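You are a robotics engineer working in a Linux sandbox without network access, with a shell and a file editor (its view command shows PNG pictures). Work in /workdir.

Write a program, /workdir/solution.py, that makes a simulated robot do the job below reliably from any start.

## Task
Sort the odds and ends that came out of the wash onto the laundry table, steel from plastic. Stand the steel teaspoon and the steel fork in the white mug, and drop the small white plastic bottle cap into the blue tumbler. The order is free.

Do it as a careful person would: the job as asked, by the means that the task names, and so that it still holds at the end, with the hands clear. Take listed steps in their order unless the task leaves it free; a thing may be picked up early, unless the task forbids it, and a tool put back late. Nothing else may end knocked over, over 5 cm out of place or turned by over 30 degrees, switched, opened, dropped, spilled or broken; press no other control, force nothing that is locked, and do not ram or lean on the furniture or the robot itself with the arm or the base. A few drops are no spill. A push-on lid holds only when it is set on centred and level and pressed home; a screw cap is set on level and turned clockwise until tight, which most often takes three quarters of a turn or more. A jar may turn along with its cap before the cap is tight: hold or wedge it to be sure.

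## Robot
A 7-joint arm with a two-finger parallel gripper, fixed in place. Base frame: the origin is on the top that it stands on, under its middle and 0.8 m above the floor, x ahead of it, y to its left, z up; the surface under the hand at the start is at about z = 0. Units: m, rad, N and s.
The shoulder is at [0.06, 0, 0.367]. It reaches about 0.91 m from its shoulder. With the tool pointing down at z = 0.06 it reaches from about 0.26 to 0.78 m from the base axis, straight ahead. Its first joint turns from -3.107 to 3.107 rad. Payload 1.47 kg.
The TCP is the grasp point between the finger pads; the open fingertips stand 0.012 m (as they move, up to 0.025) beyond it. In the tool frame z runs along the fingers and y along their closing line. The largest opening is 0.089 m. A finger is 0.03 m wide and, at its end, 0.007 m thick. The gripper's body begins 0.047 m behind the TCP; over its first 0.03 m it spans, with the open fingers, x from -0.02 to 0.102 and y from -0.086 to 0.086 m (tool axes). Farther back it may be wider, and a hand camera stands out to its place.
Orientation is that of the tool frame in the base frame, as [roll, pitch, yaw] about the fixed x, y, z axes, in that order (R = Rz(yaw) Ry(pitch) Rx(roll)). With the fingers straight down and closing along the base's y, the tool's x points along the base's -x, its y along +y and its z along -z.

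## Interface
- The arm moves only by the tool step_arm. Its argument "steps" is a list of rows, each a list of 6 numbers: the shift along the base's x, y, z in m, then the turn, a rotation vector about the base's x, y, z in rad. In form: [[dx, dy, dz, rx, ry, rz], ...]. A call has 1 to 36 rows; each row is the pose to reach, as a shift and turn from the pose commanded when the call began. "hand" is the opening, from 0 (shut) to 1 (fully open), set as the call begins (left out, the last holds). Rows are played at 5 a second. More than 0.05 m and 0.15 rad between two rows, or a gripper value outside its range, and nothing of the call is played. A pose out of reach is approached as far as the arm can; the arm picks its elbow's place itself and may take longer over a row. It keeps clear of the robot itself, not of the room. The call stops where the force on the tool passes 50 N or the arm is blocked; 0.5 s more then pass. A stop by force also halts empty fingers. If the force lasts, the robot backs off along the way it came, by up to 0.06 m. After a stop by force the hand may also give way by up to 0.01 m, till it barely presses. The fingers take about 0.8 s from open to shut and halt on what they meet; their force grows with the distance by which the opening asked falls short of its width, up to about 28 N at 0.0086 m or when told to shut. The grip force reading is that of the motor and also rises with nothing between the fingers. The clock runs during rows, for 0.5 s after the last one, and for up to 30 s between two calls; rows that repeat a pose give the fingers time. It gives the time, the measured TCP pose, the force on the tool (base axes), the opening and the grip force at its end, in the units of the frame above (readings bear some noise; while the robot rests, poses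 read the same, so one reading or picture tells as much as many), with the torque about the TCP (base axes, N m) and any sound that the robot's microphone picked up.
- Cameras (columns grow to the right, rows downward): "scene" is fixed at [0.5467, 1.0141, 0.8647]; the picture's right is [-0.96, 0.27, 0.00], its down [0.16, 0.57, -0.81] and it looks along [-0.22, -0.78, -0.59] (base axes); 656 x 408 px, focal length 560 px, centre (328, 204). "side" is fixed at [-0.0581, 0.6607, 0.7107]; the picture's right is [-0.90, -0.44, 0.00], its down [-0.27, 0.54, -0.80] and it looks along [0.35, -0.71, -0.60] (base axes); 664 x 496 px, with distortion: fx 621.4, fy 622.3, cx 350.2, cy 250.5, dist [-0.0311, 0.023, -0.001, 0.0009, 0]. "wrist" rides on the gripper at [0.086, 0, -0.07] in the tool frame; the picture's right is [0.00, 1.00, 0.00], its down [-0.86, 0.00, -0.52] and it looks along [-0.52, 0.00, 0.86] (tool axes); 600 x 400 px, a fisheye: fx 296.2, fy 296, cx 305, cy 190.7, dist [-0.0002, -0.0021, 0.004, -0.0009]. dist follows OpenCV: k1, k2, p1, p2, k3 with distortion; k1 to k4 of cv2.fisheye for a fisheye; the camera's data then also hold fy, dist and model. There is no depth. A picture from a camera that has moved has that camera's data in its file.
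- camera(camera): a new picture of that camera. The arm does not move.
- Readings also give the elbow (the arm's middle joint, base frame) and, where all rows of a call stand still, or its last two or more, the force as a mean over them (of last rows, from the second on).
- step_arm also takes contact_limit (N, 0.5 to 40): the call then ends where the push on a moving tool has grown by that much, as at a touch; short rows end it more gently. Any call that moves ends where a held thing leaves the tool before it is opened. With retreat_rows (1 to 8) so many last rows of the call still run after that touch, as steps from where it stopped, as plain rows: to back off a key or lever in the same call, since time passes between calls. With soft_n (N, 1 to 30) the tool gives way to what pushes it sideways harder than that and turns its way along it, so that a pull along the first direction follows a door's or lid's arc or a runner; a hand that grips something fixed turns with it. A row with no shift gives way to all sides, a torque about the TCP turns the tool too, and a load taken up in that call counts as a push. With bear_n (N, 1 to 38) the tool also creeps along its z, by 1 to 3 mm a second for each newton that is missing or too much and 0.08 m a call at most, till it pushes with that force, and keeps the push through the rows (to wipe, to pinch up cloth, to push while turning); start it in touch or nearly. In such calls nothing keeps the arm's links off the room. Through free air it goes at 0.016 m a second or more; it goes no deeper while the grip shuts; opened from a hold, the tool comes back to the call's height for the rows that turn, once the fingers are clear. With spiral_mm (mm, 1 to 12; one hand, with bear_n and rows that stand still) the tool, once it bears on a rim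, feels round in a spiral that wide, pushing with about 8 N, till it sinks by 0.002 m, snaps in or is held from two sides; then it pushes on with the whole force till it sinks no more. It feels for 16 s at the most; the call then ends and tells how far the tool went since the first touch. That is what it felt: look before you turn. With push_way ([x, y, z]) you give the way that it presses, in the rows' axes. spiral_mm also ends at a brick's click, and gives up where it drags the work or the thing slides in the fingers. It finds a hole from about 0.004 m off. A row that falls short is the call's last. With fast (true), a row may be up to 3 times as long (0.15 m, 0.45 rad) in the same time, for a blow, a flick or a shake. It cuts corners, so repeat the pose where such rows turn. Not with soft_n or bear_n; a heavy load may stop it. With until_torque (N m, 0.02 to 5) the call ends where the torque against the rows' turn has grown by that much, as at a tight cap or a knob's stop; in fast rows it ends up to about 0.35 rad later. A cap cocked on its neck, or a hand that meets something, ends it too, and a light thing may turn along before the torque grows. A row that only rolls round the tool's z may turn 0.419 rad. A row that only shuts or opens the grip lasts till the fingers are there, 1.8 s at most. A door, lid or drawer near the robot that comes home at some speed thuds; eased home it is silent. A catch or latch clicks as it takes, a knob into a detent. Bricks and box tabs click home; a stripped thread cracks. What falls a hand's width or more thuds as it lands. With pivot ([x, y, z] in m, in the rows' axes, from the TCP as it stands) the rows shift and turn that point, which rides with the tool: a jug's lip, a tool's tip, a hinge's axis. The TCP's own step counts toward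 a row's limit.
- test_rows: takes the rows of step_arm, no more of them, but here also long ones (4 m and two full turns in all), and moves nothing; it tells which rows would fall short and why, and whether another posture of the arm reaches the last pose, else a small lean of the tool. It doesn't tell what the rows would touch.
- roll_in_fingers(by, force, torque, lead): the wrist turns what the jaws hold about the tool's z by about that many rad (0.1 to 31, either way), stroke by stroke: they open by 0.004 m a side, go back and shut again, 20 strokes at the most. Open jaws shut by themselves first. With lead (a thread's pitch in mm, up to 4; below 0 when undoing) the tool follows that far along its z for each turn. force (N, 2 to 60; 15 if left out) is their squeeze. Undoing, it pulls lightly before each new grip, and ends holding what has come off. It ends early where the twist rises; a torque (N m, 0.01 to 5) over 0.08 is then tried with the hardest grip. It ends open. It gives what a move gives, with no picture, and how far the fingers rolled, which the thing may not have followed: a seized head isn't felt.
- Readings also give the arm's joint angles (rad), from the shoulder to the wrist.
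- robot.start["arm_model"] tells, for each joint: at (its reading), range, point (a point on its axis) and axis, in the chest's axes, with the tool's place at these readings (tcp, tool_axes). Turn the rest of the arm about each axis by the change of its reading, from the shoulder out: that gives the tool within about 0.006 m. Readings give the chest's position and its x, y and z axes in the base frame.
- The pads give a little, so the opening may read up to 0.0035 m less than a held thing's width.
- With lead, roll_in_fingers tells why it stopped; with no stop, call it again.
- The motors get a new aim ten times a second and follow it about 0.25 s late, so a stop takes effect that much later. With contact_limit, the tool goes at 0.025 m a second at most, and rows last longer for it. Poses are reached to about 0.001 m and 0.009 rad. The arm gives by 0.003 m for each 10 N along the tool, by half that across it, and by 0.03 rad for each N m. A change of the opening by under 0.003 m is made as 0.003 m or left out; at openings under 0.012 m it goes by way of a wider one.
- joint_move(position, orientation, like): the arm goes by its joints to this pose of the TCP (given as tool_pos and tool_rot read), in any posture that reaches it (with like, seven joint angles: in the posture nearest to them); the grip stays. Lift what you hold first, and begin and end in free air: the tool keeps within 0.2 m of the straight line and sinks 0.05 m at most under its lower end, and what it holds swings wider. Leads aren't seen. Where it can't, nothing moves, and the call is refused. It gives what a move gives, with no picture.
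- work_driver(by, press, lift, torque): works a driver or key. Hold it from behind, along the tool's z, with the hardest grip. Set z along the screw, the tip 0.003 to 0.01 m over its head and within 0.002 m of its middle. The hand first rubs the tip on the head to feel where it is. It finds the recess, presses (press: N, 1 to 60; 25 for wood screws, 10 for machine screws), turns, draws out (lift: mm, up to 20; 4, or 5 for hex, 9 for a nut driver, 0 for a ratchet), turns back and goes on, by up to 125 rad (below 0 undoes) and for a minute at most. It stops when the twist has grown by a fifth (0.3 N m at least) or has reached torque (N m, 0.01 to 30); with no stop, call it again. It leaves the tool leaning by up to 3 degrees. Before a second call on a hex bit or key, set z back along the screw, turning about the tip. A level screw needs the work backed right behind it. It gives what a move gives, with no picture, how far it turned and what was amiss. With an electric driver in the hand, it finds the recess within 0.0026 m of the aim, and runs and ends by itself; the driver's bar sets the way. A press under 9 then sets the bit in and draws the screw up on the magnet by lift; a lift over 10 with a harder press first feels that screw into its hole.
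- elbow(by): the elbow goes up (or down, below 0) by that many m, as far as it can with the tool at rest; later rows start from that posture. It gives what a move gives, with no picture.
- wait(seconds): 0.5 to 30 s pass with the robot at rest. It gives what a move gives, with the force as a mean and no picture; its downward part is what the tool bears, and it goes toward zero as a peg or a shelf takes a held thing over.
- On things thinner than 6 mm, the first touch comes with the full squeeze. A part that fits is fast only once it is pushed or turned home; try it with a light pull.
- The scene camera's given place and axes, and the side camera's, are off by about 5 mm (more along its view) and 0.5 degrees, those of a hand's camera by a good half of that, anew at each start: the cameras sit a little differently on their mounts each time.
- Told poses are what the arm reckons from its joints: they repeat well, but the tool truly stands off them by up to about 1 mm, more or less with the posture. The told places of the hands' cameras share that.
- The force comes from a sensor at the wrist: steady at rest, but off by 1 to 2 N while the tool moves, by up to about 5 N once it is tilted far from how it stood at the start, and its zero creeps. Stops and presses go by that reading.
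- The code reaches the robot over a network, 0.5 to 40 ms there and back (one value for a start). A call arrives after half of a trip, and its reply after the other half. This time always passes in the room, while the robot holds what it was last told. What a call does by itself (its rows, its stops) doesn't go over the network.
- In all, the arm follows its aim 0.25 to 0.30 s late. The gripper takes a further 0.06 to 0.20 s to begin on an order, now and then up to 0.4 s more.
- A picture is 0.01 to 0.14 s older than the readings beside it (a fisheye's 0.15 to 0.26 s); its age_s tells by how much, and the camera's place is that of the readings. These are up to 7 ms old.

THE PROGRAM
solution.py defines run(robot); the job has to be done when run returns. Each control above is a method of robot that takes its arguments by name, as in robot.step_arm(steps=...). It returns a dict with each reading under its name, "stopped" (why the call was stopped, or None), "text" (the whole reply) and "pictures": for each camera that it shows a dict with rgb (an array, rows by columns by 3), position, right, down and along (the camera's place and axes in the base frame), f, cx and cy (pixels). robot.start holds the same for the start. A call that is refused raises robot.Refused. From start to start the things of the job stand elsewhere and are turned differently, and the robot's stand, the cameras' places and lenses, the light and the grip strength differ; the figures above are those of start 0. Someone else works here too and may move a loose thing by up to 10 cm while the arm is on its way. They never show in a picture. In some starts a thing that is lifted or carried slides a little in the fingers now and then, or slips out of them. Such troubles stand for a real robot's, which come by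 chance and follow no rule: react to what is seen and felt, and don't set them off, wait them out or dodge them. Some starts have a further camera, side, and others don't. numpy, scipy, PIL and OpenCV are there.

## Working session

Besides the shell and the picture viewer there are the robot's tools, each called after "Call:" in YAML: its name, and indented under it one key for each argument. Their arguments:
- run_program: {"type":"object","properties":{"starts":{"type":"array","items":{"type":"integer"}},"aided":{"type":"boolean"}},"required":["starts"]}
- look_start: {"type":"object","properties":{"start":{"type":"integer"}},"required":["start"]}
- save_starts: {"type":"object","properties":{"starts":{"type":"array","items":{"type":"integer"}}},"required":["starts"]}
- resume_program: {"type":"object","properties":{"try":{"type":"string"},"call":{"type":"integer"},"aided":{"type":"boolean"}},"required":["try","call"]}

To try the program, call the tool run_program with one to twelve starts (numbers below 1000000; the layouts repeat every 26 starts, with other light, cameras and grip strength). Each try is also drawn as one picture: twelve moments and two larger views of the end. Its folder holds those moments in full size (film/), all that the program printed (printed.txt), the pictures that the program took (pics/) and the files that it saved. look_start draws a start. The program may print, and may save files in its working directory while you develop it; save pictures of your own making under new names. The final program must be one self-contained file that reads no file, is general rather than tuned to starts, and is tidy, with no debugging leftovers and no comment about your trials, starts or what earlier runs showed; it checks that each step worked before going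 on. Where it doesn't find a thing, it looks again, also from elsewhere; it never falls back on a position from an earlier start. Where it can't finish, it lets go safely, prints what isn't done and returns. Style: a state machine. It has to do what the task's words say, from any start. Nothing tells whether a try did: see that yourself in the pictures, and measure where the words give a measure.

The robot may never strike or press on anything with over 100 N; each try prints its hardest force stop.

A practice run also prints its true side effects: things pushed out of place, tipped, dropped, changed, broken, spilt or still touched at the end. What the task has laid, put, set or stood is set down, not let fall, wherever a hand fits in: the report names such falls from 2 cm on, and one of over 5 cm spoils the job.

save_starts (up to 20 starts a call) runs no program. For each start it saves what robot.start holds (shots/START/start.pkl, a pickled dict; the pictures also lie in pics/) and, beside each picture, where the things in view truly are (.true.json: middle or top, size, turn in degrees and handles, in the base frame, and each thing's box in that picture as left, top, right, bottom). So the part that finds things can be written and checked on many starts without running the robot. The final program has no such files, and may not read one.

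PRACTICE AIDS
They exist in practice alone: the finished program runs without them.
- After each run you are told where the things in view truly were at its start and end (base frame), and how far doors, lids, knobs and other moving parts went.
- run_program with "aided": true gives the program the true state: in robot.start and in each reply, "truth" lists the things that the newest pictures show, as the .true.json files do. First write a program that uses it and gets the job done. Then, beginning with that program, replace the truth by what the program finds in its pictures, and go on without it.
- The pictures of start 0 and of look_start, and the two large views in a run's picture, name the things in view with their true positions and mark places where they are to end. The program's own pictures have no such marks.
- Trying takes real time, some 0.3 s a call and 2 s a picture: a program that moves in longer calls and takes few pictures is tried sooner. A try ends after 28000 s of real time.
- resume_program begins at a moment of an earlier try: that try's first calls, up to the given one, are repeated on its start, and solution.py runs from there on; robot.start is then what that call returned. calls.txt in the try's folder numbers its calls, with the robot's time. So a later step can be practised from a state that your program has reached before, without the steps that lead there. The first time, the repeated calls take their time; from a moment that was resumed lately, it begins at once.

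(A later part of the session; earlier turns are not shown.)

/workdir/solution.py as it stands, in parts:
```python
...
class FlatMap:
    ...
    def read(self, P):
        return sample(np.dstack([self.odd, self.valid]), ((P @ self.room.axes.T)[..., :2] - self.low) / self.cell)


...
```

```bash
cd /workdir
cat devlog.py build.py sh.sh; cat src/dd_eyes.py
```

```text
# development logging (never part of the final program)
import time as _t, pickle as _p, traceback as _tb
np.set_printoptions(precision=4,suppress=True,linewidth=200)
_N={'tumbler':'plastic tumbler','mug':'enamel mug','cap':'bottle cap','fork':'fork','teaspoon':'teaspoon'}
_L=open('log.txt','w'); _J={'n':0,'pic':0,'truth':{}}
def _log(*a):
    if _L.tell()>2e6: raise SystemExit("log too long")
    print(*a,file=_L,flush=True)
_call=Body.call
def _c(self,control,**k):
    try: r=_call(self,control,**k)
    except Setback as e:
        _log('   REFUSED',control,'q',self.q,'->',np.array(k.get('like',0)),np.array(k.get('position',0))); raise
    _J['n']+=1; R=self.reading; job=_J.get('job')
    tr={n:t for t in R.get('truth',[]) for n,m in _N.items() if t['name']==m}
    for n,t in tr.items():
        o=_J['truth'].get(n)
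        if o and np.linalg.norm(np.subtract(o['centre'],t['centre']))>0.004 and not(job and job.holding and job.name==n): _log('   MOVED',n,o['centre'],'->',t['centre'],t['yaw'],t['tilt'])
    _J['truth'].update(tr)
    if control!='wait':
        extra=''
        if job and job.holding and job.name in tr:
            t=tr[job.name]; c=apply(np.linalg.inv(self.tool),np.array(t['centre'])); off=((c-job.hold.spine.mean(0))*1000).round(1); extra=f" off={off}"
            if np.linalg.norm(off-_J.get('off',off*0))>4: extra+=' SLID'; _J['off']=off
        elif job and not job.holding: _J.pop('off',0)
        odd=[x for x in R if x not in _J.setdefault('keys',set(R)) and x not in('mean force','taken') and not x.startswith(('joints allow','stopped'))]
        for x in odd: extra+=f' {x}: {R.pop(x)}'
        _log(f"  {_J['n']} {control} {k.get('camera','')}{k.get('hand','')} cl={k.get('contact_limit','')} t={R['time']:.1f} p={np.array(R['tool_pos'])} f={np.array(R['contact_force'])} m={np.array(R['moment'])} w={R['grip_width']} g={R['grasp_force']}",
             ('dq=%.2f'%np.abs(self.q-k['like']).max()) if 'like' in k else '',('LEFT' if 'left the tool' in r else 'TOUCH' if 'as much as was asked' in r else r[:90]) if r else '',extra)
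    return r
Body.call=_c
_obs=Eyes.observe
def _o(self,view,ignore=()):
    t0=_t.time(); seen=_obs(self,view,ignore); out=[]
    for n,t in self.room.things.items():
        tr=_J['truth'].get(n); e=''
        if tr:
            c=np.array(tr['centre'])[:2]
            if n=='mug': c=c-0.0147*heading(np.radians(tr['yaw']))[:2]; e=f" ears{len(t.ears)}{'' if any(np.cos(w-np.radians(tr['yaw']))>0.98 for w in t.ears) else 'MISS'}"
            e=f" d={np.linalg.norm(c-t.at)*1000:.1f}"+e
            if isinstance(t,Utensil): e+=f" dy={(np.degrees(t.yaw)-tr['yaw']+180)%360-180:.0f}"
        out.append(f"{'*' if n in seen else ''}{n[:4]} {t.score:.2f} e={t.error*1000:.0f}{e}"+('' if tr else f' {np.array(t.at)}'))
    r=self.room
    _log('   OBS',' | '.join(out),f'{_t.time()-t0:.1f}s',(self.offset*1000).round(1),f'wall {r.wall:.3f} {np.degrees(r.angle):.1f}','' if r.tray is None else f'tray {r.tray[1,0]:.3f} {r.tray[0,1]:.3f}'); return seen
Eyes.observe=_o
_look=Job.look
def _lk(self,camera='wrist'):
    v=_look(self,camera); r=self.room
    _p.dump(dict(picture=self.body.reading['pictures'][camera],balls=self.body.balls(self.hold.cover if self.holding else None),offset=self.eyes.offset,
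        room=r.__dict__|{'things':{n:{k:x for k,x in t.__dict__.items() if k!='sightings'} for n,t in r.things.items()},'standing':{n:(t.foot,t.top) for n,t in r.standing.items()}},truth=dict(_J['truth']),state=_J.get('state'),name=self.name,tool=self.body.tool,q=self.body.q,
        spine=self.hold.spine if self.holding else None,placed=set(self.placed),camera=camera),open(f"look_{_J['n']:03d}.pkl",'wb'))
    return v
Job.look=_lk
_fs=fit_standing
_lt=lies_there
def lies_there(*a):
    v=_lt(*a); _log('   NOTE lies',v); return v
def fit_standing(edges,shape,alone):
    v,s,o=_fs(edges,shape,alone); tr=_J['truth'].get('fork' if shape.tines else 'teaspoon'); d=s.top-s.foot
    _log(f"   NOTE standing {'fork' if shape.tines else 'spoon'} {v:.2f} lean {np.degrees(np.arccos(unit(d)[2])):.0f}", f"true lean {90-tr['tilt']} z {tr['centre'][2]} d={((s.top+s.foot)/2+edges.mug.grip_spot-tr['centre'])*1000}" if tr else ''); return v,s,o
_fc=floor_contrast
def floor_contrast(*a):
    v=_fc(*a); _log(f'   NOTE floor {v:.2f}'); return v
_rt=Planner.route
def _r(self,a,b,opening,load=None,landing=None,rounds=60):
    t0=_t.time(); r=_rt(self,a,b,opening,load,landing,rounds)
    if load is not None or r is None: _log('   ROUTE','careful' if landing else 'plain',None if r is None else len(r),f'dq={np.linalg.norm(a-b):.1f} {_t.time()-t0:.1f}s')
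    return r
Planner.route=_r
def _wrap(name):
    f=getattr(Job,name)
    def g(self):
        _J['job']=self; _J['state']=name; _log('STATE',name,self.name,f"[{_t.time()-_J.setdefault('t0',_t.time()):.0f}s]")
        try: r=f(self)
        except Setback as e: _log('SETBACK',self.name,name,e); raise
        except Exception: _log('SETBACK CRASH',_tb.format_exc()); raise
        if name=='approach' and self.hold:
            T=self.hold.line[-1]; u=self.hold.thing
            if isinstance(u,Utensil): a=heading(u.yaw); _log(f'   HOLD pitch {np.degrees(np.arcsin(T[:3,2]@a)):.0f}{"B" if T[:3,0]@a>0 else "A"} w={self.hold.width:.4f} shift={self.shifting} spine={self.hold.spine.ravel()}')
        return r
    setattr(Job,name,g)
for _s in State: _wrap(_s.name.lower())
def print(*a,**k):
    __import__('builtins').print(*a,**k) if k or _J.setdefault('pr',[]).append(1) or len(_J['pr'])<5 or a[0].startswith('Not done') else None
def run(robot):
    _J['truth'].update({n:t for t in robot.start.get('truth',[]) for n,m in _N.items() if t['name']==m})
    Job(robot).run()
import glob,sys
parts=[open(f).read().rstrip('\n') for f in sorted(glob.glob('/workdir/src/*.py'))]
s='\n\n\n'.join(parts)+'\n'
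for f in sys.argv[1:]: s+='\n\n'+open(f).read()
open('/workdir/solution.py','w').write(s)
#!/bin/bash
# short view of a log: sh.sh RUN [all]
f=$(ls -d /workdir/runs/$1* | tail -1)/log.txt
if [ "$2" = all ]; then grep -v 'camera wrist' $f | cut -c1-${3:-210}; else grep -E 'SETBACK|SLID|MOVED|HOLD|NOTE|blocked|leant|left' $f | cut -c1-${3:-210}; fi
# ---------------------------------------------------------------- keeping track

@dataclass(frozen=True, eq=False)
class Sighting:
    """A line of sight of the hand's camera, in its own axes, to a point of known height."""
    position: np.ndarray
    axes: np.ndarray
    ray: np.ndarray
    height: float
    error: float


def meeting_point(sightings, offset):
    """Where the sightings agree if the camera sits off its mount by offset, and how far each misses that."""
    position, axes, ray, height, error = (np.array(x) for x in zip(*(vars(s).values() for s in sightings)))
    origin = position + offset[:3] @ axes
    way = np.einsum("ni,nij->nj", ray + np.cross(offset[3:], ray), axes)
    P = (origin + way * ((height - origin[:, 2]) / way[:, 2])[:, None])[:, :2]
    middle = np.average(P, 0, error ** -2)
    return middle, (P - middle) / error[:, None]


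class Eyes:
    """Keeps what is known of the room up to date, and learns on the way how the hand's camera sits on its mount."""

    def __init__(self, room):
        self.room = room
        self.views = []           # the newest ones from the hand
        self.tracks = {}          # the sightings of one thing at one place, under the first of them
        self.offset = np.zeros(6)

    def prepare(self, view):
        if view.fisheye:
            view.remount(self.offset)
        return view.balance(self.room)

    def observe(self, view, ignore=()):
        """Takes in a view. Gives the names of the things that it shows."""
        things, seen, others = self.room.things, set(), self.room.in_mug
        for name in (name for name in SHAPES if name not in ignore):
            old, new = things.get(name), None
            if view.fisheye or not (old and old.sightings):
                new = self.find_again(view, name, others) if old else find(view, self.room, name, others)
            if new:
                seen.add(name)
                things[name] = merged(old, self.sighted(view, new) if view.fisheye else new)
            if name in things:
                others.append(new or old)
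        if view.fisheye:
            self.views = self.views[-11:] + [view]
            self.calibrate()
        self.room.add_wood(lambda P: sample(view.maps["wood"] * view.open, view.project(P)) > 0.9)
        return seen

    def find_again(self, view, name, others):
        """Looks for a thing where it was, then elsewhere. Forgets it if its place is plainly empty."""
        old = self.room.things[name]
        new = find(view, self.room, name, others, old.at, 0.015 + 2 * old.error)
        if not new and view.error_at(old.middle) < 0.006 and view.share_seen(old, others) > 0.85:
            new = find(view, self.room, name, others)
            if not new and (isinstance(old, Utensil) or self.lacks_colour(view, old)):
                del self.room.things[name]
        elif new and old.sightings and view.share_seen(new, () if old.is_vessel else others) < 0.8:
            return None
        return new

    @staticmethod
    def lacks_colour(view, thing):
        share, seen = view.share_of(thing.colour, (thing.points() + thing.middle) / 2)
        return seen > 0.8 and share < 0.3

    def still_there(self, view, name):
        """False if the view shows that this vessel has been moved; its place is then brought up to date."""
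        old, others = self.room.things[name], self.room.in_mug
        new = find(view, self.room, name, others)
        if new and view.share_seen(new) > 0.4 and np.linalg.norm(new.middle - old.middle) > 0.012 + 2 * new.error:
            round_it = old.at + 0.003 * np.array(list(product((-1, 0, 1), repeat=2)))
            if new.score > outline_score(view, old, round_it, None, old.rim / 12, view.without(others)).max() + 0.25:
                self.room.things[name] = new
                return False
        elif not new and self.lacks_colour(view, old):
            del self.room.things[name]
            return False
        return True

    @staticmethod
    def sighted(view, thing):
        error = thing.error * (0.5 if thing.is_vessel else 0.25)
        ray = (thing.landmark - view.position) @ view.axes.T
        return replace(thing, sightings=(Sighting(*view.told, ray, thing.landmark[2], error),))

    def calibrate(self):
        """Finds the offset at which all sightings agree best, and sets the room right by it."""
        room, tracked = self.room, {name: thing for name, thing in self.room.things.items() if thing.sightings}
        self.tracks.update({thing.sightings[0]: thing.sightings for thing in tracked.values()})

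        def misses(offset):
            return np.concatenate([offset / MOUNT_SPREAD] + [meeting_point(track, offset)[1].ravel()
                                                             for track in self.tracks.values()])

        self.offset = least_squares(misses, self.offset, x_scale=MOUNT_SPREAD, loss="soft_l1").x
        for view in self.views:
            view.remount(self.offset)
        for name, thing in tracked.items():
            room.things[name] = replace(thing, at=tuple(meeting_point(thing.sightings[-6:], self.offset)[0]))
        angle, distance, votes = find_wall(self.views, (room.angle, room.wall))
        if votes > 60:
            room.set_wall(angle, distance)
        if room.tray is not None:
            room.tray = fit_tray(self.views, room)
```

```bash
cd /workdir; cat src/d_vision.py
```

```text
# ---------------------------------------------------------------- seeing

def ramp(x, zero, one):
    return np.clip((x - zero) / (one - zero), 0, 1).astype(np.float32)


def sample(image, uv):
    """The image's values at pixel positions of any shape; zero outside of it."""
    flat = uv.reshape(-1, 2).astype(np.float32)
    rows = np.resize(flat, (len(flat) // 1024 + 1, 1024, 2))
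    values = cv2.remap(image, rows[..., 0], rows[..., 1], cv2.INTER_LINEAR)
    return values.reshape(-1, *image.shape[2:])[:len(flat)].reshape(uv.shape[:-1] + image.shape[2:])


def tints(rgb):
    """Log colour ratios (red to green, blue to green) and log brightness."""
    log = np.log(np.asarray(rgb, np.float32) + 6)
    return np.stack([log[..., 0] - log[..., 1], log[..., 2] - log[..., 1]], -1), log.mean(-1)


class View:
    """One picture, with its lens, its colour classes and the parts of it that the robot hides."""

    def __init__(self, picture, robot_balls):
        self.rgb = np.ascontiguousarray(picture["rgb"][..., :3], np.uint8)
        self.position = np.array(picture["position"], float)
        self.axes = np.array([picture["right"], picture["down"], picture["along"]], float)
        self.told = self.position, self.axes
        self.focal = np.array([picture["f"], picture.get("fy", picture["f"])])
        self.centre = np.array([picture["cx"], picture["cy"]])
        self.dist = np.array(picture.get("dist", np.zeros(5)), float)
        self.fisheye = picture.get("model") == "fisheye"
        self.open = self.unhidden(robot_balls)
        self.smooth = cv2.GaussianBlur(self.rgb.astype(np.float32), (0, 0), 0.7)
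        hue, strength, value = np.moveaxis(cv2.cvtColor(self.smooth / 255, cv2.COLOR_RGB2HSV), -1, 0)
        lit = value > 0.08
        self.maps = {name: (mask & lit).astype(np.float32) for name, mask in {
            "wood": (hue > 22) & (hue < 55) & (strength > 0.28),
            "green": (hue > 100) & (hue < 200) & (strength > 0.12),
            "pink": (hue > 315) & (hue < 352) & (strength > 0.45)}.items()}

    def remount(self, offset):
        """Shifts and turns the camera from its told place, in its own axes."""
        position, axes = self.told
        self.position, self.axes = position + offset[:3] @ axes, Rotation.from_rotvec(offset[3:]).as_matrix().T @ axes

    def project(self, P):
        x, y, z = np.moveaxis((P - self.position) @ self.axes.T, -1, 0)
        k = self.dist
        if self.fisheye:
            r = np.hypot(x, y) + 1e-12
            angle = np.arctan2(r, z)
            scale = angle * np.polyval([*k[3::-1], 1], np.minimum(angle, 1.4) ** 2) / r
            a, b = x * scale, y * scale
        else:
            a, b = x / np.maximum(z, 1e-3), y / np.maximum(z, 1e-3)
            r2 = a * a + b * b
            scale = np.polyval([k[4], k[1], k[0], 1], np.minimum(r2, 1))
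            a, b = (a * scale + 2 * k[2] * a * b + k[3] * (r2 + 2 * a * a),
                    b * scale + 2 * k[3] * a * b + k[2] * (r2 + 2 * b * b))
        return np.stack([a, b], -1) * self.focal + self.centre

    def unhidden(self, balls, step=4):
        """1 where the picture shows neither the robot nor the lens's dark corners."""
        height, width = self.rgb.shape[:2]
        columns, rows = np.meshgrid(np.arange(step / 2, width, step), np.arange(step / 2, height, step))
        flat = (np.stack([columns, rows], -1) - self.centre) / self.focal
        r = np.linalg.norm(flat, axis=-1, keepdims=True) + 1e-9
        angle = r if self.fisheye else np.arctan(r)
        rays = np.concatenate([flat / r * np.sin(angle), np.cos(angle)], -1) @ self.axes
        balls = np.vstack([balls, [(0.06, 0, z, 0.062 if z < 0.13 else 0.054) for z in np.arange(0.11, 0.4, 0.03)],
                           [(-0.1, 0.17, z, 0.038) for z in np.arange(0.11, 0.8, 0.03)]])
        to = balls[:, :3] - self.position
        distance = np.linalg.norm(to, axis=1)
        seen = distance > balls[:, 3] + 0.01
        spread = np.arcsin(balls[seen, 3] / distance[seen]) + 0.012
        hidden = (rays @ unit(to[seen]).T > np.cos(spread)).any(-1) | (angle[..., 0] > 1.05)
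        crossings = (np.array(PLATE)[:, None, None] - self.position) / np.where(rays == 0, 1e-9, rays)
        enter, leave = crossings.min(0).max(-1), crossings.max(0).min(-1)
        hidden |= (enter < leave + 0.004) & (leave > 0)
        return cv2.resize((~hidden).astype(np.float32), (width, height), interpolation=cv2.INTER_NEAREST)

    def balance(self, room):
        """Adds the colour classes that depend on the light; the table's wood is the grey card."""
        u, v = np.meshgrid(np.arange(-0.2, 0.7, 0.01), room.wall - np.arange(0.01, TABLE_DEPTH, 0.01))
        uv = self.project(room.to_base(u, v))
        wood = sample(self.smooth, uv)[sample(self.maps["wood"] * self.open, uv) > 0.9]
        wood_tint, wood_light = (np.median(x, 0) for x in tints(wood if len(wood) > 30 else [(150, 120, 70)]))
        tint, light = tints(self.smooth)
        red, blue = np.moveaxis(tint - (wood_tint - WOOD_TINT), -1, 0)
        # Glossy sides mirror the table, so both classes reach some way toward the wood's colour.
        warm = np.clip((red * WOOD_TINT[0] + blue * WOOD_TINT[1]) / (WOOD_TINT @ WOOD_TINT), 0, 0.3)
        self.maps["white"] = (ramp(np.hypot(red - warm * WOOD_TINT[0], blue - warm * WOOD_TINT[1]), 0.28, 0.12)
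                              * ramp(light - wood_light, -1.25, -0.85))
        self.maps["blue"] = ramp(np.minimum(blue, (blue - red) / 1.6), 0.2, 0.4)
        self.maps["faint blue"] = ramp(blue, -0.3, 0.05) * ramp(blue - red, -0.5, -0.1)
        return self

    def without(self, things, grow=2):
        """The open part of the picture, less what these things cover."""
        covered = np.zeros(self.open.shape, np.uint8)
        for thing in things:
            hull = cv2.convexHull(np.clip(self.project(thing.points()), -2000, 2000).round().astype(np.int32))
            cv2.fillConvexPoly(covered, hull, 1)
        return self.open * (1 - cv2.dilate(covered, np.ones((2 * grow + 1,) * 2, np.uint8)))

    def share_of(self, colour, P):
        """The share of each row of points that shows this colour, and the share that is in sight at all."""
        uv = self.project(P)
        seen = sample(self.open, uv)
        return (sample(self.maps[colour], uv) * seen).sum(-1) / (seen.sum(-1) + 1e-6), seen.mean(-1)

    def share_seen(self, thing, others=()):
        return sample(self.without(others), self.project(thing.points())).mean()

    def error_at(self, point):
        """How far off a place that is read from this view may be."""
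        return 0.011 * np.sum((point - self.position) ** 2) / self.position[2]


def find_wall(views, near=None):
    """Angle and distance of the line where the wood meets the green wall, and how much of it was seen."""
    def best(angles, distances, gap):
        angle, distance, u = np.meshgrid(angles, distances, np.arange(-0.1, 0.9, 0.01), indexing="ij")
        line = heading(angle) * distance[..., None] + heading(angle + np.pi / 2) * u[..., None]
        votes = sum((1 if view.fisheye else 0.3)
                    * (sample(view.maps["wood"], view.project(line - gap * heading(angle)))
                       * sample(view.maps["green"], view.project(line + gap * heading(angle)))).sum(-1)
                    for view in views)
        i, j = np.unravel_index(cv2.GaussianBlur(votes, (3, 3), 0).argmax(), votes.shape)
        return angles[i], distances[j], votes[i, j]

    angle, distance = near or best(np.radians(np.arange(-180, 180, 2.0)), np.arange(0.25, 0.7, 0.01), 0.02)[:2]
    return best(angle + np.radians(np.arange(-3, 3.1, 0.25)), distance + np.arange(-0.03, 0.031, 0.002), 0.005)


def find_tray(views, room):
    """The box, in table axes, round the pink tray, or None. It errs on the large side."""
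    u, v = np.meshgrid(np.arange(-0.6, 0.9, 0.004), room.wall - np.arange(0, TABLE_DEPTH, 0.004))
    votes = looks = 1e-3
    for view in views:
        uv, weight = view.project(room.to_base(u, v, TRAY_HEIGHT)), 3 if view.fisheye else 1
        votes = votes + weight * sample(view.maps["pink"] * view.open, uv)
        looks = looks + weight * sample(view.open, uv)
    mask = cv2.morphologyEx(((votes > 0.4 * looks) & (looks > 0.5)).astype(np.uint8), cv2.MORPH_CLOSE, np.ones((5, 5)))
    count, labels, stats, _ = cv2.connectedComponentsWithStats(cv2.morphologyEx(mask, cv2.MORPH_OPEN, np.ones((3, 3))))
    if count < 2 or stats[1:, cv2.CC_STAT_AREA].max() < 250:
        return None
    patch = labels == 1 + stats[1:, cv2.CC_STAT_AREA].argmax()
    return np.array([(u[patch].min() - 0.05, v[patch].min(), -1), (u[patch].max(), room.wall, TRAY_HEIGHT + 0.004)])


def fit_tray(views, room):
    """The tray's box with its two sides toward the work set where the best views show them."""
    box = room.tray.copy()
    for corner, axis, outward in ((1, 0, 1), (0, 1, -1)):
        edges = box[corner, axis] + outward * np.arange(-0.08, 0.04, 0.001)
        along = box[1 - corner, 1 - axis] - outward * np.linspace(-0.04, -0.17, 30)
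        u, v = (edges[:, None], along)[::1 - 2 * axis]
        found = []
        for view in views:
            (foot, seen), (rim, _) = (view.share_of("pink", room.to_base(u, v, z)) for z in (0.005, TRAY_HEIGHT))
            if min(foot.max(), rim.max()) > 0.7:
                last = min(np.flatnonzero(foot > 0.5)[-1], np.flatnonzero(rim > 0.5)[-1])
                if last < len(edges) - 8 and seen[last:last + 8].min() > 0.4:
                    found.append((view.error_at(room.to_base(u, v).mean((0, 1))), edges[last]))
        if found:
            box[corner, axis] = np.median([edge for _, edge in sorted(found)[:3]]) + outward * 0.003
    return box


def climb(score, start, steps):
    """Improves the parameters start on ever finer grids; score rates many sets of them at once."""
    best = np.array(start, float)
    grid = np.stack(np.meshgrid(*[np.arange(-2, 3)] * len(best)), -1).reshape(-1, len(best))
    grid = grid[np.argsort(np.abs(grid).sum(1), kind="stable")[:140]]
    for step in steps:
        trials = best + grid * step
        scores = score(trials, step[0])
        best = trials[scores.argmax()]
    return best, float(scores.max())


def outline_score(view, shape, at, lying, blur, mask, bleed=1.0):
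    """How well the shape's colour fills its outline and stops there, from 0 to 1, for many places at once.

    bleed: by how many pixels the colour runs over the outline."""
    uv = view.project(shape.rings(at, lying))
    corner = np.take_along_axis(uv, (uv @ heading(np.linspace(0, 2 * np.pi, 24, endpoint=False))[:, :2].T)
                                .argmax(1)[..., None], 1)
    edge = np.roll(corner, -1, 1) - corner
    length = np.linalg.norm(edge, axis=-1)
    outward = (edge[..., ::-1] * (1, -1) / (length[..., None] + 1e-9))[:, :, None]
    rim = corner[:, :, None] + np.array([1 / 6, 1 / 2, 5 / 6])[:, None] * edge[:, :, None]
    rim = rim + np.reshape(bleed, (-1, 1, 1, 1)) * outward
    middle = uv.mean(1)[:, None, None]
    pixels = view.focal[0] / np.linalg.norm(np.c_[at, np.zeros(len(at))] - view.position, axis=1)
    band = np.maximum(1.2, (blur + 0.0012) * pixels)[:, None, None, None]
    layers = np.dstack([view.maps[shape.colour], mask, view.maps.get("faint " + shape.colour, view.maps[shape.colour])])
    inside, outside = (sample(layers, rim + side * band * outward) for side in (-1, 1))
    core = np.max([sample(view.maps[shape.colour], rim + share * (middle - rim))
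                   for share in ((0.2, 0.5) if shape.is_vessel else (0.7,))], 0)
    weight = length[..., None] * inside[..., 1] * outside[..., 1]
    total = np.maximum(weight.sum((1, 2)), 0.7 * 3 * length.sum(1))
    contrast = (weight * (inside - outside)[..., ::2].max(-1)).sum((1, 2)) / total
    filled = (weight * core).sum((1, 2)) / (weight.sum((1, 2)) + 1e-6)
    return contrast * (0.3 + 0.7 * filled)


def search_places(room, near, radius, step):
    u, v = np.meshgrid(np.arange(*TABLE_SPAN, step), room.wall - np.arange(0.01, TABLE_DEPTH, step))
    P = room.to_base(u, v).reshape(-1, 3)
    keep = room.on_table(P)
    if near is not None:
        keep &= np.linalg.norm(P[:, :2] - near, axis=1) < radius
    return P[keep, :2]


def find_round(view, room, shape, others=(), near=None, radius=0.15, may_lie=False):
    """The best fit of a mug, tumbler or cap in this view, or None."""
    step = shape.rim / 4
    mask = view.without(others)
    places = search_places(room, near, radius, step)
    found = []
    for lying in (False, True)[:1 + may_lie]:
        middles = np.c_[places, np.full(len(places), shape.rim if lying else 0.9 * shape.height)]
        probes = middles[:, None] + 0.75 * shape.rim * heading(np.arange(8) * np.pi / 4)
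        trials = places[sample(view.maps[shape.colour] * mask, view.project(probes)).mean(1) > 0.4]
        trials = np.c_[trials, np.ones(len(trials))]
        if lying:
            trials = np.array([(*p, yaw) for p in trials[::2] for yaw in np.arange(12) * np.pi / 6])
        if not len(trials):
            continue

        def score(x, blur):
            return outline_score(view, shape, x[:, :2], x[:, 3] if lying else None, blur, mask, x[:, 2].clip(0, 2.5))

        scores = np.concatenate([score(trials[i:i + 2000], step) for i in range(0, len(trials), 2000)])
        size = trials.shape[1]
        for _ in range(4 if lying else 2):
            start = trials[scores.argmax()]
            if scores.max() > 0.15:
                x = climb(score, start, np.outer((0.5, 0.2, 0.07, 0.03), (step, step, 3, 0.3)[:size]))[0]
                found.append(replace(shape, at=tuple(x[:2]), lying=x[3] if lying else None,
                                     score=float(score(x[None], shape.rim / 12)[0]) - 0.12 * lying))
            scores[np.linalg.norm((trials - start) * (1, 1, 0, 0.03)[:size], axis=1) < shape.rim] = -1
    return max(found, key=lambda thing: thing.score, default=None)


def find_ears(views, mug):
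    """The ways in which the mug's handle may stand out: all that no view shows to be bare."""
    ways = np.linspace(0, 2 * np.pi, 24, endpoint=False)
    out, z, aside = (x.ravel() for x in np.meshgrid((0.058, 0.064), np.linspace(0.03, 0.068, 6), (-0.1, 0, 0.1)))
    P = np.r_[mug.at, 0] + heading(ways[:, None] + aside) * out[:, None] + z[:, None] * UP
    bare = np.zeros(len(ways), bool)
    for view in views:
        uv = view.project(P)
        seen = sample(view.without([mug]), uv) > 0.9
        white = (sample(view.maps["white"], uv) * seen).sum(1) / np.maximum(seen.sum(1), 1)
        bare |= (seen.mean(1) > 0.6) & (white < 0.08)
    return tuple(ways[~bare])


def bare_ground(rgb, valid, wood, cell):
    """A map of the table with all narrow things taken away. Cloth keeps its stripes, which run toward the wall."""
    def block(length, width):
        return np.ones((int(length / cell) | 1, int(width / cell) | 1))

    cloth = cv2.morphologyEx(valid * (wood < 0.5), cv2.MORPH_CLOSE, block(0.014, 0.014)) * valid
    cloth *= cv2.dilate(cv2.morphologyEx(cloth, cv2.MORPH_OPEN, block(0.04, 0.04)), block(0.3, 0))
    plain, ground = valid - cloth, rgb
    if plain.any():
        nearest = distance_transform_edt(plain == 0, return_distances=False, return_indices=True)
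        wide = cv2.blur(rgb * plain[..., None], (41, 41)) / (cv2.blur(plain, (41, 41))[..., None] + 1e-6)
        ground = np.where(plain[..., None] > 0, rgb, wide[tuple(nearest)])
    ground = cv2.medianBlur(ground.clip(0, 255).astype(np.uint8), int(0.05 / cell) | 1)
    rows, columns = np.nonzero(cloth)
    along = np.arange(-5, 6)[:, None] * int(0.016 / cell) + rows
    there = (along >= 0) & (along < len(rgb)) & (valid[along % len(rgb), columns] > 0)
    samples = np.sort(np.where(there[..., None], rgb[along % len(rgb), columns], np.inf), 0)
    ground[rows, columns] = samples[there.sum(0) // 2, np.arange(len(rows))]
    return ground


class FlatMap:
    """The table from above as one view shows it, marked where something narrow differs from what lies round it."""

    def __init__(self, view, room, others, low, high, cell):
        self.room, self.low, self.cell = room, np.array(low), cell
        u, v = np.meshgrid(np.arange(low[0], high[0], cell), np.arange(low[1], high[1], cell))
        P = room.to_base(u, v, 0.002)
        uv = view.project(P)
        tray = cv2.dilate(cv2.morphologyEx(view.maps["pink"], cv2.MORPH_OPEN, np.ones((3, 3))), np.ones((7, 7)))
        self.valid = ((sample(view.without(others) - tray, uv) > 0.9) & room.on_table(P)).astype(np.float32)
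        rgb = sample(view.smooth, uv)
        ground = bare_ground(rgb, self.valid, sample(view.maps["wood"], uv), cell)
        (tint, light), (ground_tint, ground_light) = tints(rgb), tints(ground)
        self.odd = self.valid * ramp(np.hypot(np.linalg.norm(tint - ground_tint, axis=-1),
                                              0.4 * np.maximum(np.abs(light - ground_light) - 0.25, 0)), 0.05, 0.33)

    def read(self, P):
        return sample(np.dstack([self.odd, self.valid]), ((P @ self.room.axes.T)[..., :2] - self.low) / self.cell)


def stencil(shape, cell):
    """Points on and round a utensil, from its middle, and how far each is covered by it."""
    along, across = np.meshgrid(np.arange(-shape.length / 2 - 0.012, shape.length / 2 + 0.012, 0.0005),
                                np.arange(-0.022, 0.0221, 0.0005))
    on = shape.covers(along, across)
    near = distance_transform_edt(~on) * 0.0005 < 0.009
    soft = cv2.GaussianBlur(on.astype(np.float32), (0, 0), 0.7 * cell / 0.0005)
    pick = (slice(None, None, round(cell / 0.0005)),) * 2
    return tuple(x[pick][near[pick]] for x in (along, across, soft))


def flat_score(flat, points, trials, share=0.85):
    """How well a utensil's stencil matches the map at each (x, y, yaw), up to 1 if this share of it is in sight."""
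    along, across, cover = points
    P = (np.c_[trials[:, :2], np.zeros(len(trials))][:, None] + heading(trials[:, 2])[:, None] * along[:, None]
         + heading(trials[:, 2] + np.pi / 2)[:, None] * across[:, None])
    odd, valid = np.moveaxis(flat.read(P), -1, 0)
    count = valid.sum(1, keepdims=True) + 1e-6
    a = valid * (odd - (valid * odd).sum(1, keepdims=True) / count)
    b = valid * (cover - (valid * cover).sum(1, keepdims=True) / count)
    match = (a * b).sum(1) / np.sqrt(((a * a).sum(1) + 0.004 * count[:, 0]) * (b * b).sum(1) + 1e-9)
    return match * np.sqrt(np.minimum(1, (valid * cover).sum(1) / cover.sum() / share))


def find_utensil(view, room, shape, others=(), near=None, radius=0.15):
    """The best fit of a fork or spoon that lies flat on the table in this view, or None."""
    places = search_places(room, near, radius, 0.005)
    if not len(places):
        return None
    Q = places @ room.axes[:2, :2].T
    flat = FlatMap(view, room, others, Q.min(0) - 0.11, Q.max(0) + 0.11, 0.002)
    along, across, cover = points = stencil(shape, 0.002)
    allowed = np.zeros(flat.odd.shape, np.uint8)
    allowed[tuple(((Q - flat.low) / flat.cell).round().astype(int).T[::-1])] = 1
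    allowed = cv2.dilate(allowed, np.ones((5, 5))) > 0
    size, trials = int(shape.length / 2 / flat.cell) + 10, []
    for yaw in np.radians(np.arange(0, 360, 5)):
        offset = (np.outer(along, heading(yaw)) + np.outer(across, heading(yaw + np.pi / 2))) @ room.axes[:2].T
        kernel = np.zeros((2 * size + 1,) * 2, np.float32)
        np.add.at(kernel, tuple((offset / flat.cell + size).round().astype(int).T[::-1]), cover - cover.mean())
        response = cv2.filter2D(flat.odd, -1, kernel, borderType=cv2.BORDER_CONSTANT) * allowed
        peaks = np.argwhere(allowed & (response == cv2.dilate(response, np.ones((9, 9)))))
        peaks = peaks[np.argsort(-response[tuple(peaks.T)])[:20]]
        trials += [(*room.to_base(*(flat.low + peak[::-1] * flat.cell))[:2], yaw) for peak in peaks]
    if not trials:
        return None
    trials, found = np.array(trials), []
    scores = flat_score(flat, points, trials)
    for _ in range(6):
        start = trials[scores.argmax()]
        found.append(climb(lambda x, _: flat_score(flat, points, x), start, np.outer((1, 0.5), (0.002, 0.002, 0.03))))
        apart = trials - start
        scores[(np.linalg.norm(apart[:, :2], axis=1) < 0.03) & (np.cos(apart[:, 2]) > 0.8)] = -1
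    x = max(found, key=lambda f: f[1])[0]
    return fit_utensil(view, room, replace(shape, at=tuple(x[:2]), yaw=x[2]), others)


def fit_utensil(view, room, guess, others=()):
    """Refines the place of a utensil."""
    middle = (guess.middle @ room.axes.T)[:2]
    flat = FlatMap(view, room, others, middle - 0.14, middle + 0.14, 0.001)
    pixel = np.linalg.norm(guess.middle - view.position) / view.focal[0]
    points = stencil(guess, 0.001 if pixel < 0.0012 else 0.0015)
    x, score = climb(lambda x, _: flat_score(flat, points, x), (*guess.at, guess.yaw),
                     np.outer((1, 0.5, 0.2), (0.0015, 0.0015, 0.015)))
    return replace(guess, at=tuple(x[:2]), yaw=x[2], score=score)


def lies_there(view, room, utensil):
    """Whether a view from right over its handle shows the utensil at its known place, and not farther along."""
    middle = (utensil.middle @ room.axes.T)[:2]
    flat = FlatMap(view, room, (), middle - 0.2, middle + 0.2, 0.001)
    along, aside = (x.reshape(-1, 1) for x in np.meshgrid(np.arange(-20, 21) * 0.005, np.arange(-4, 5) * 0.001))
    at = utensil.middle + along * heading(utensil.yaw) + aside * heading(utensil.yaw + np.pi / 2)
    scores = flat_score(flat, stencil(utensil, 0.0015), np.c_[at[:, :2], np.full(len(at), utensil.yaw)], 0.1)
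    shift = np.abs(along[:, 0])
    return scores[shift < 0.012].max() > max(0.45, scores[shift > 0.03].max() - 0.2)


def find(view, room, name, others, near=None, radius=0.15):
    """The thing of this name where the view clearly shows it, or None."""
    shape = SHAPES[name]
    if isinstance(shape, Utensil):
        fit = find_utensil(view, room, shape, others, near, radius)
    else:
        fit = find_round(view, room, shape, others, near, radius, may_lie=name != "mug")
    if fit is None or fit.score < {"tumbler": 0.5, "mug": 0.58, "cap": 0.8}.get(name, 0.74):
        return None
    fit = replace(fit, error=view.error_at(fit.middle) / view.share_seen(fit, others).clip(0.4, 1) ** 2)
    return replace(fit, ears=find_ears([view], fit)) if name == "mug" else fit


def floor_contrast(view, tumbler, height=0.018):
    """How much lighter one part of the tumbler's floor is than another; an empty floor is evenly dark."""
    x, y = np.meshgrid(*[np.linspace(-0.024, 0.024, 25)] * 2)
    P = np.stack([x, y, np.full_like(x, height)], -1)[np.hypot(x, y) < 0.024] + tumbler.grip_spot
    at_rim = view.position + (P - view.position) * (view.position[2] - tumbler.height) / (view.position[2] - height)
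    P = P[np.linalg.norm(at_rim[:, :2] - tumbler.at, axis=1) < tumbler.rim - 0.005]
    red = np.log(sample(view.smooth, view.project(P))[:, 0] + 6) if len(P) else [0]
    return np.subtract(*np.percentile(red, (80, 10)))


class Edges:
    """The edges that a view shows in and round the mug, less the mug's own: how clear each is and how it runs.

    An edge's normal is kept as a squared complex number, so that it counts alike whichever side is the lighter."""

    def __init__(self, view, mug):
        self.view, self.mug = view, mug
        log = np.log(view.rgb.astype(np.float32) + 12)
        fine = cv2.GaussianBlur(log, (0, 0), 0.9) - 0.7 * cv2.GaussianBlur(log, (0, 0), 2.5)
        field = ((cv2.Sobel(fine, -1, 1, 0) + 1j * cv2.Sobel(fine, -1, 0, 1)) ** 2).sum(-1)
        size = np.abs(field)
        crest = size >= 0.5 * cv2.dilate(size, np.ones((3, 3)))
        self.field = field * view.open * crest / (size + 2 * np.percentile(size[view.open > 0], 30) + 0.08)
        ring = heading(np.arange(48) * np.pi / 24)
        floor, inner, outer = (view.project(mug.grip_spot + z * UP + radius * ring) for radius, z in (
            (mug.foot - 0.0035, MUG_FLOOR), (mug.rim - 0.004, mug.height), (mug.rim, mug.height)))
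        for circle in (floor, inner, outer):
            self.strike_out(circle, 5)
        self.mouth = cv2.fillConvexPoly(np.zeros_like(view.open), outer.round().astype(np.int32), 1)
        self.scale = np.ptp(outer, axis=0).max() / (2 * mug.rim)

    @staticmethod
    def normals(uv):
        return (np.roll(uv, 1, -2) - np.roll(uv, -1, -2)) @ (0.5j, -0.5) + 1e-9

    def strike_out(self, uv, width=3):
        """Leaves the edges that run along this closed row of pixels out of further matches."""
        ways, corners = np.zeros(self.field.shape), uv.round().astype(int).tolist()
        for a, b, way in zip(corners, corners[1:] + corners, np.angle(self.normals(uv)) + 2 * np.pi):
            cv2.line(ways, a, b, way, width)
        self.field[(ways > 0) & (np.cos(np.angle(self.field) - 2 * ways) > 0.6)] = 0

    def matcher(self, blur, size):
        """A function that tells for closed rows of points, round a thing this long, how well they run along edges.

        It weighs the whole outline against the part that is seen in the mug's mouth, and gives up to 1."""
        layers = cv2.GaussianBlur(np.dstack([self.field.real, self.field.imag]), (0, 0), blur) * np.hypot(1, blur)
        layers = np.dstack([layers, self.mouth]).astype(np.float32)

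        def match(P):
            uv = self.view.project(P)
            normal, (real, imaginary, in_mouth) = self.normals(uv), np.moveaxis(sample(layers, uv), -1, 0)
            length = np.abs(normal)
            fit = np.minimum(1, ((real - 1j * imaginary) * (normal / length) ** 2).real)
            in_sight = np.maximum(in_mouth, P[..., 2] > self.mug.height)
            means = [(fit * length * part).sum(1) / np.maximum((length * part).sum(1), least * size * self.scale)
                     for part, least in ((in_sight, 1.4), (in_mouth, 0.9))]
            return np.sqrt(np.maximum(means, 0).prod(0))

        return match


def contour(shape, cell=0.0005):
    """Points round a utensil's outline: how far each is from its tip, and to its side."""
    back, across = np.meshgrid(np.arange(-0.002, shape.length + 0.002, cell), np.arange(-0.015, 0.0151, cell))
    on = shape.covers(shape.length / 2 - back, across).astype(np.uint8)
    columns, rows = max(cv2.findContours(on, cv2.RETR_EXTERNAL, cv2.CHAIN_APPROX_NONE)[0], key=len)[::6, 0].T
    return back[rows, columns], across[rows, columns]


def fit_standing(edges, shape, alone):
    """The best fit of a utensil that leans in the mug: its score, its place from the mug's foot, and its outline.

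    One that is alone there rests on the floor and the rim."""
    mug, (back, across) = edges.mug, contour(shape)

    def frame(x):
        """The tip, the way up and the way across, for rows of (x, y, z, way, lean, roll)."""
        way, lean, roll = x[:, 3], x[:, 4:5], x[:, 5:]
        up, level = heading(way) * np.sin(lean) + UP * np.cos(lean), heading(way + np.pi / 2)
        return x[:, :3], up, level * np.cos(roll) + np.cross(up, level) * np.sin(roll)

    def outline(x):
        tip, up, side = (v[:, None] for v in frame(x))
        return mug.grip_spot + tip + up * back[:, None] + side * across[:, None]

    def score(match, x, _=None):
        tip, up, _ = frame(x)
        at_rim = tip + up * (mug.height - tip[:, 2:]) / up[:, 2:]
        out, raised = np.linalg.norm([at_rim[:, :2], tip[:, :2]], axis=-1), tip[:, 2] - MUG_FLOOR
        faults = [50 * (out.max(0) - mug.foot + 0.002), -50 * raised, (20 if alone else 2) * raised,
                  8 * alone * (0.028 - out[0]), (0.5 if alone else 0.15) * (0.42 - x[:, 4]), 0.1 * np.abs(x[:, 5])]
        return match(outline(x)) - np.maximum(faults, 0).sum(0)

    spots = np.vstack([r * heading(np.arange(0, 2 * np.pi, 0.005 / r)) for r in np.arange(0.004, 0.036, 0.006)])
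    tip, rest = (x.reshape(-1, 3) for x in np.broadcast_arrays(spots[:, None], spots))
    trials = np.c_[tip + MUG_FLOOR * UP, np.arctan2(*(rest - tip).T[1::-1]),
                   np.arctan2(np.linalg.norm(rest - tip, axis=1), mug.height - MUG_FLOOR), np.zeros(len(tip))]
    trials = trials[trials[:, 4] > 0.12]
    rough, fine = (partial(score, edges.matcher(blur, shape.length)) for blur in (2, 1))
    steps = np.outer((1, 1, 0.5, 0.5), (0.002, 0.002, 0.004, 0.03, 0.03, 0.2))
    starts = trials[np.argsort(-np.concatenate([rough(part) for part in np.array_split(trials, 10)]))[:40]]
    x, value = max((climb(fine, start, steps) for start in starts), key=lambda fit: fit[1])
    tip, up, _ = (v[0] for v in frame(x[None]))
    return value, Standing(tip, tip + shape.length * up), outline(x[None])[0]


def find_standing(view, mug, names):
    """Those of these utensils that a view from above shows standing in the mug, with their places from its foot."""
    edges, found = Edges(view, mug), {}
    for name in names if unit(view.position - mug.landmark)[2] > 0.92 else ():
        score, standing, outline = fit_standing(edges, SHAPES[name], alone=not found)
        if score > (0.2 if found else 0.24):
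            found[name] = standing
            edges.strike_out(view.project(outline))
    return found
```

```bash
cd /workdir; python build.py devlog.py; python -c "import ast;ast.parse(open('solution.py').read())"
```

```text
(no output)
```

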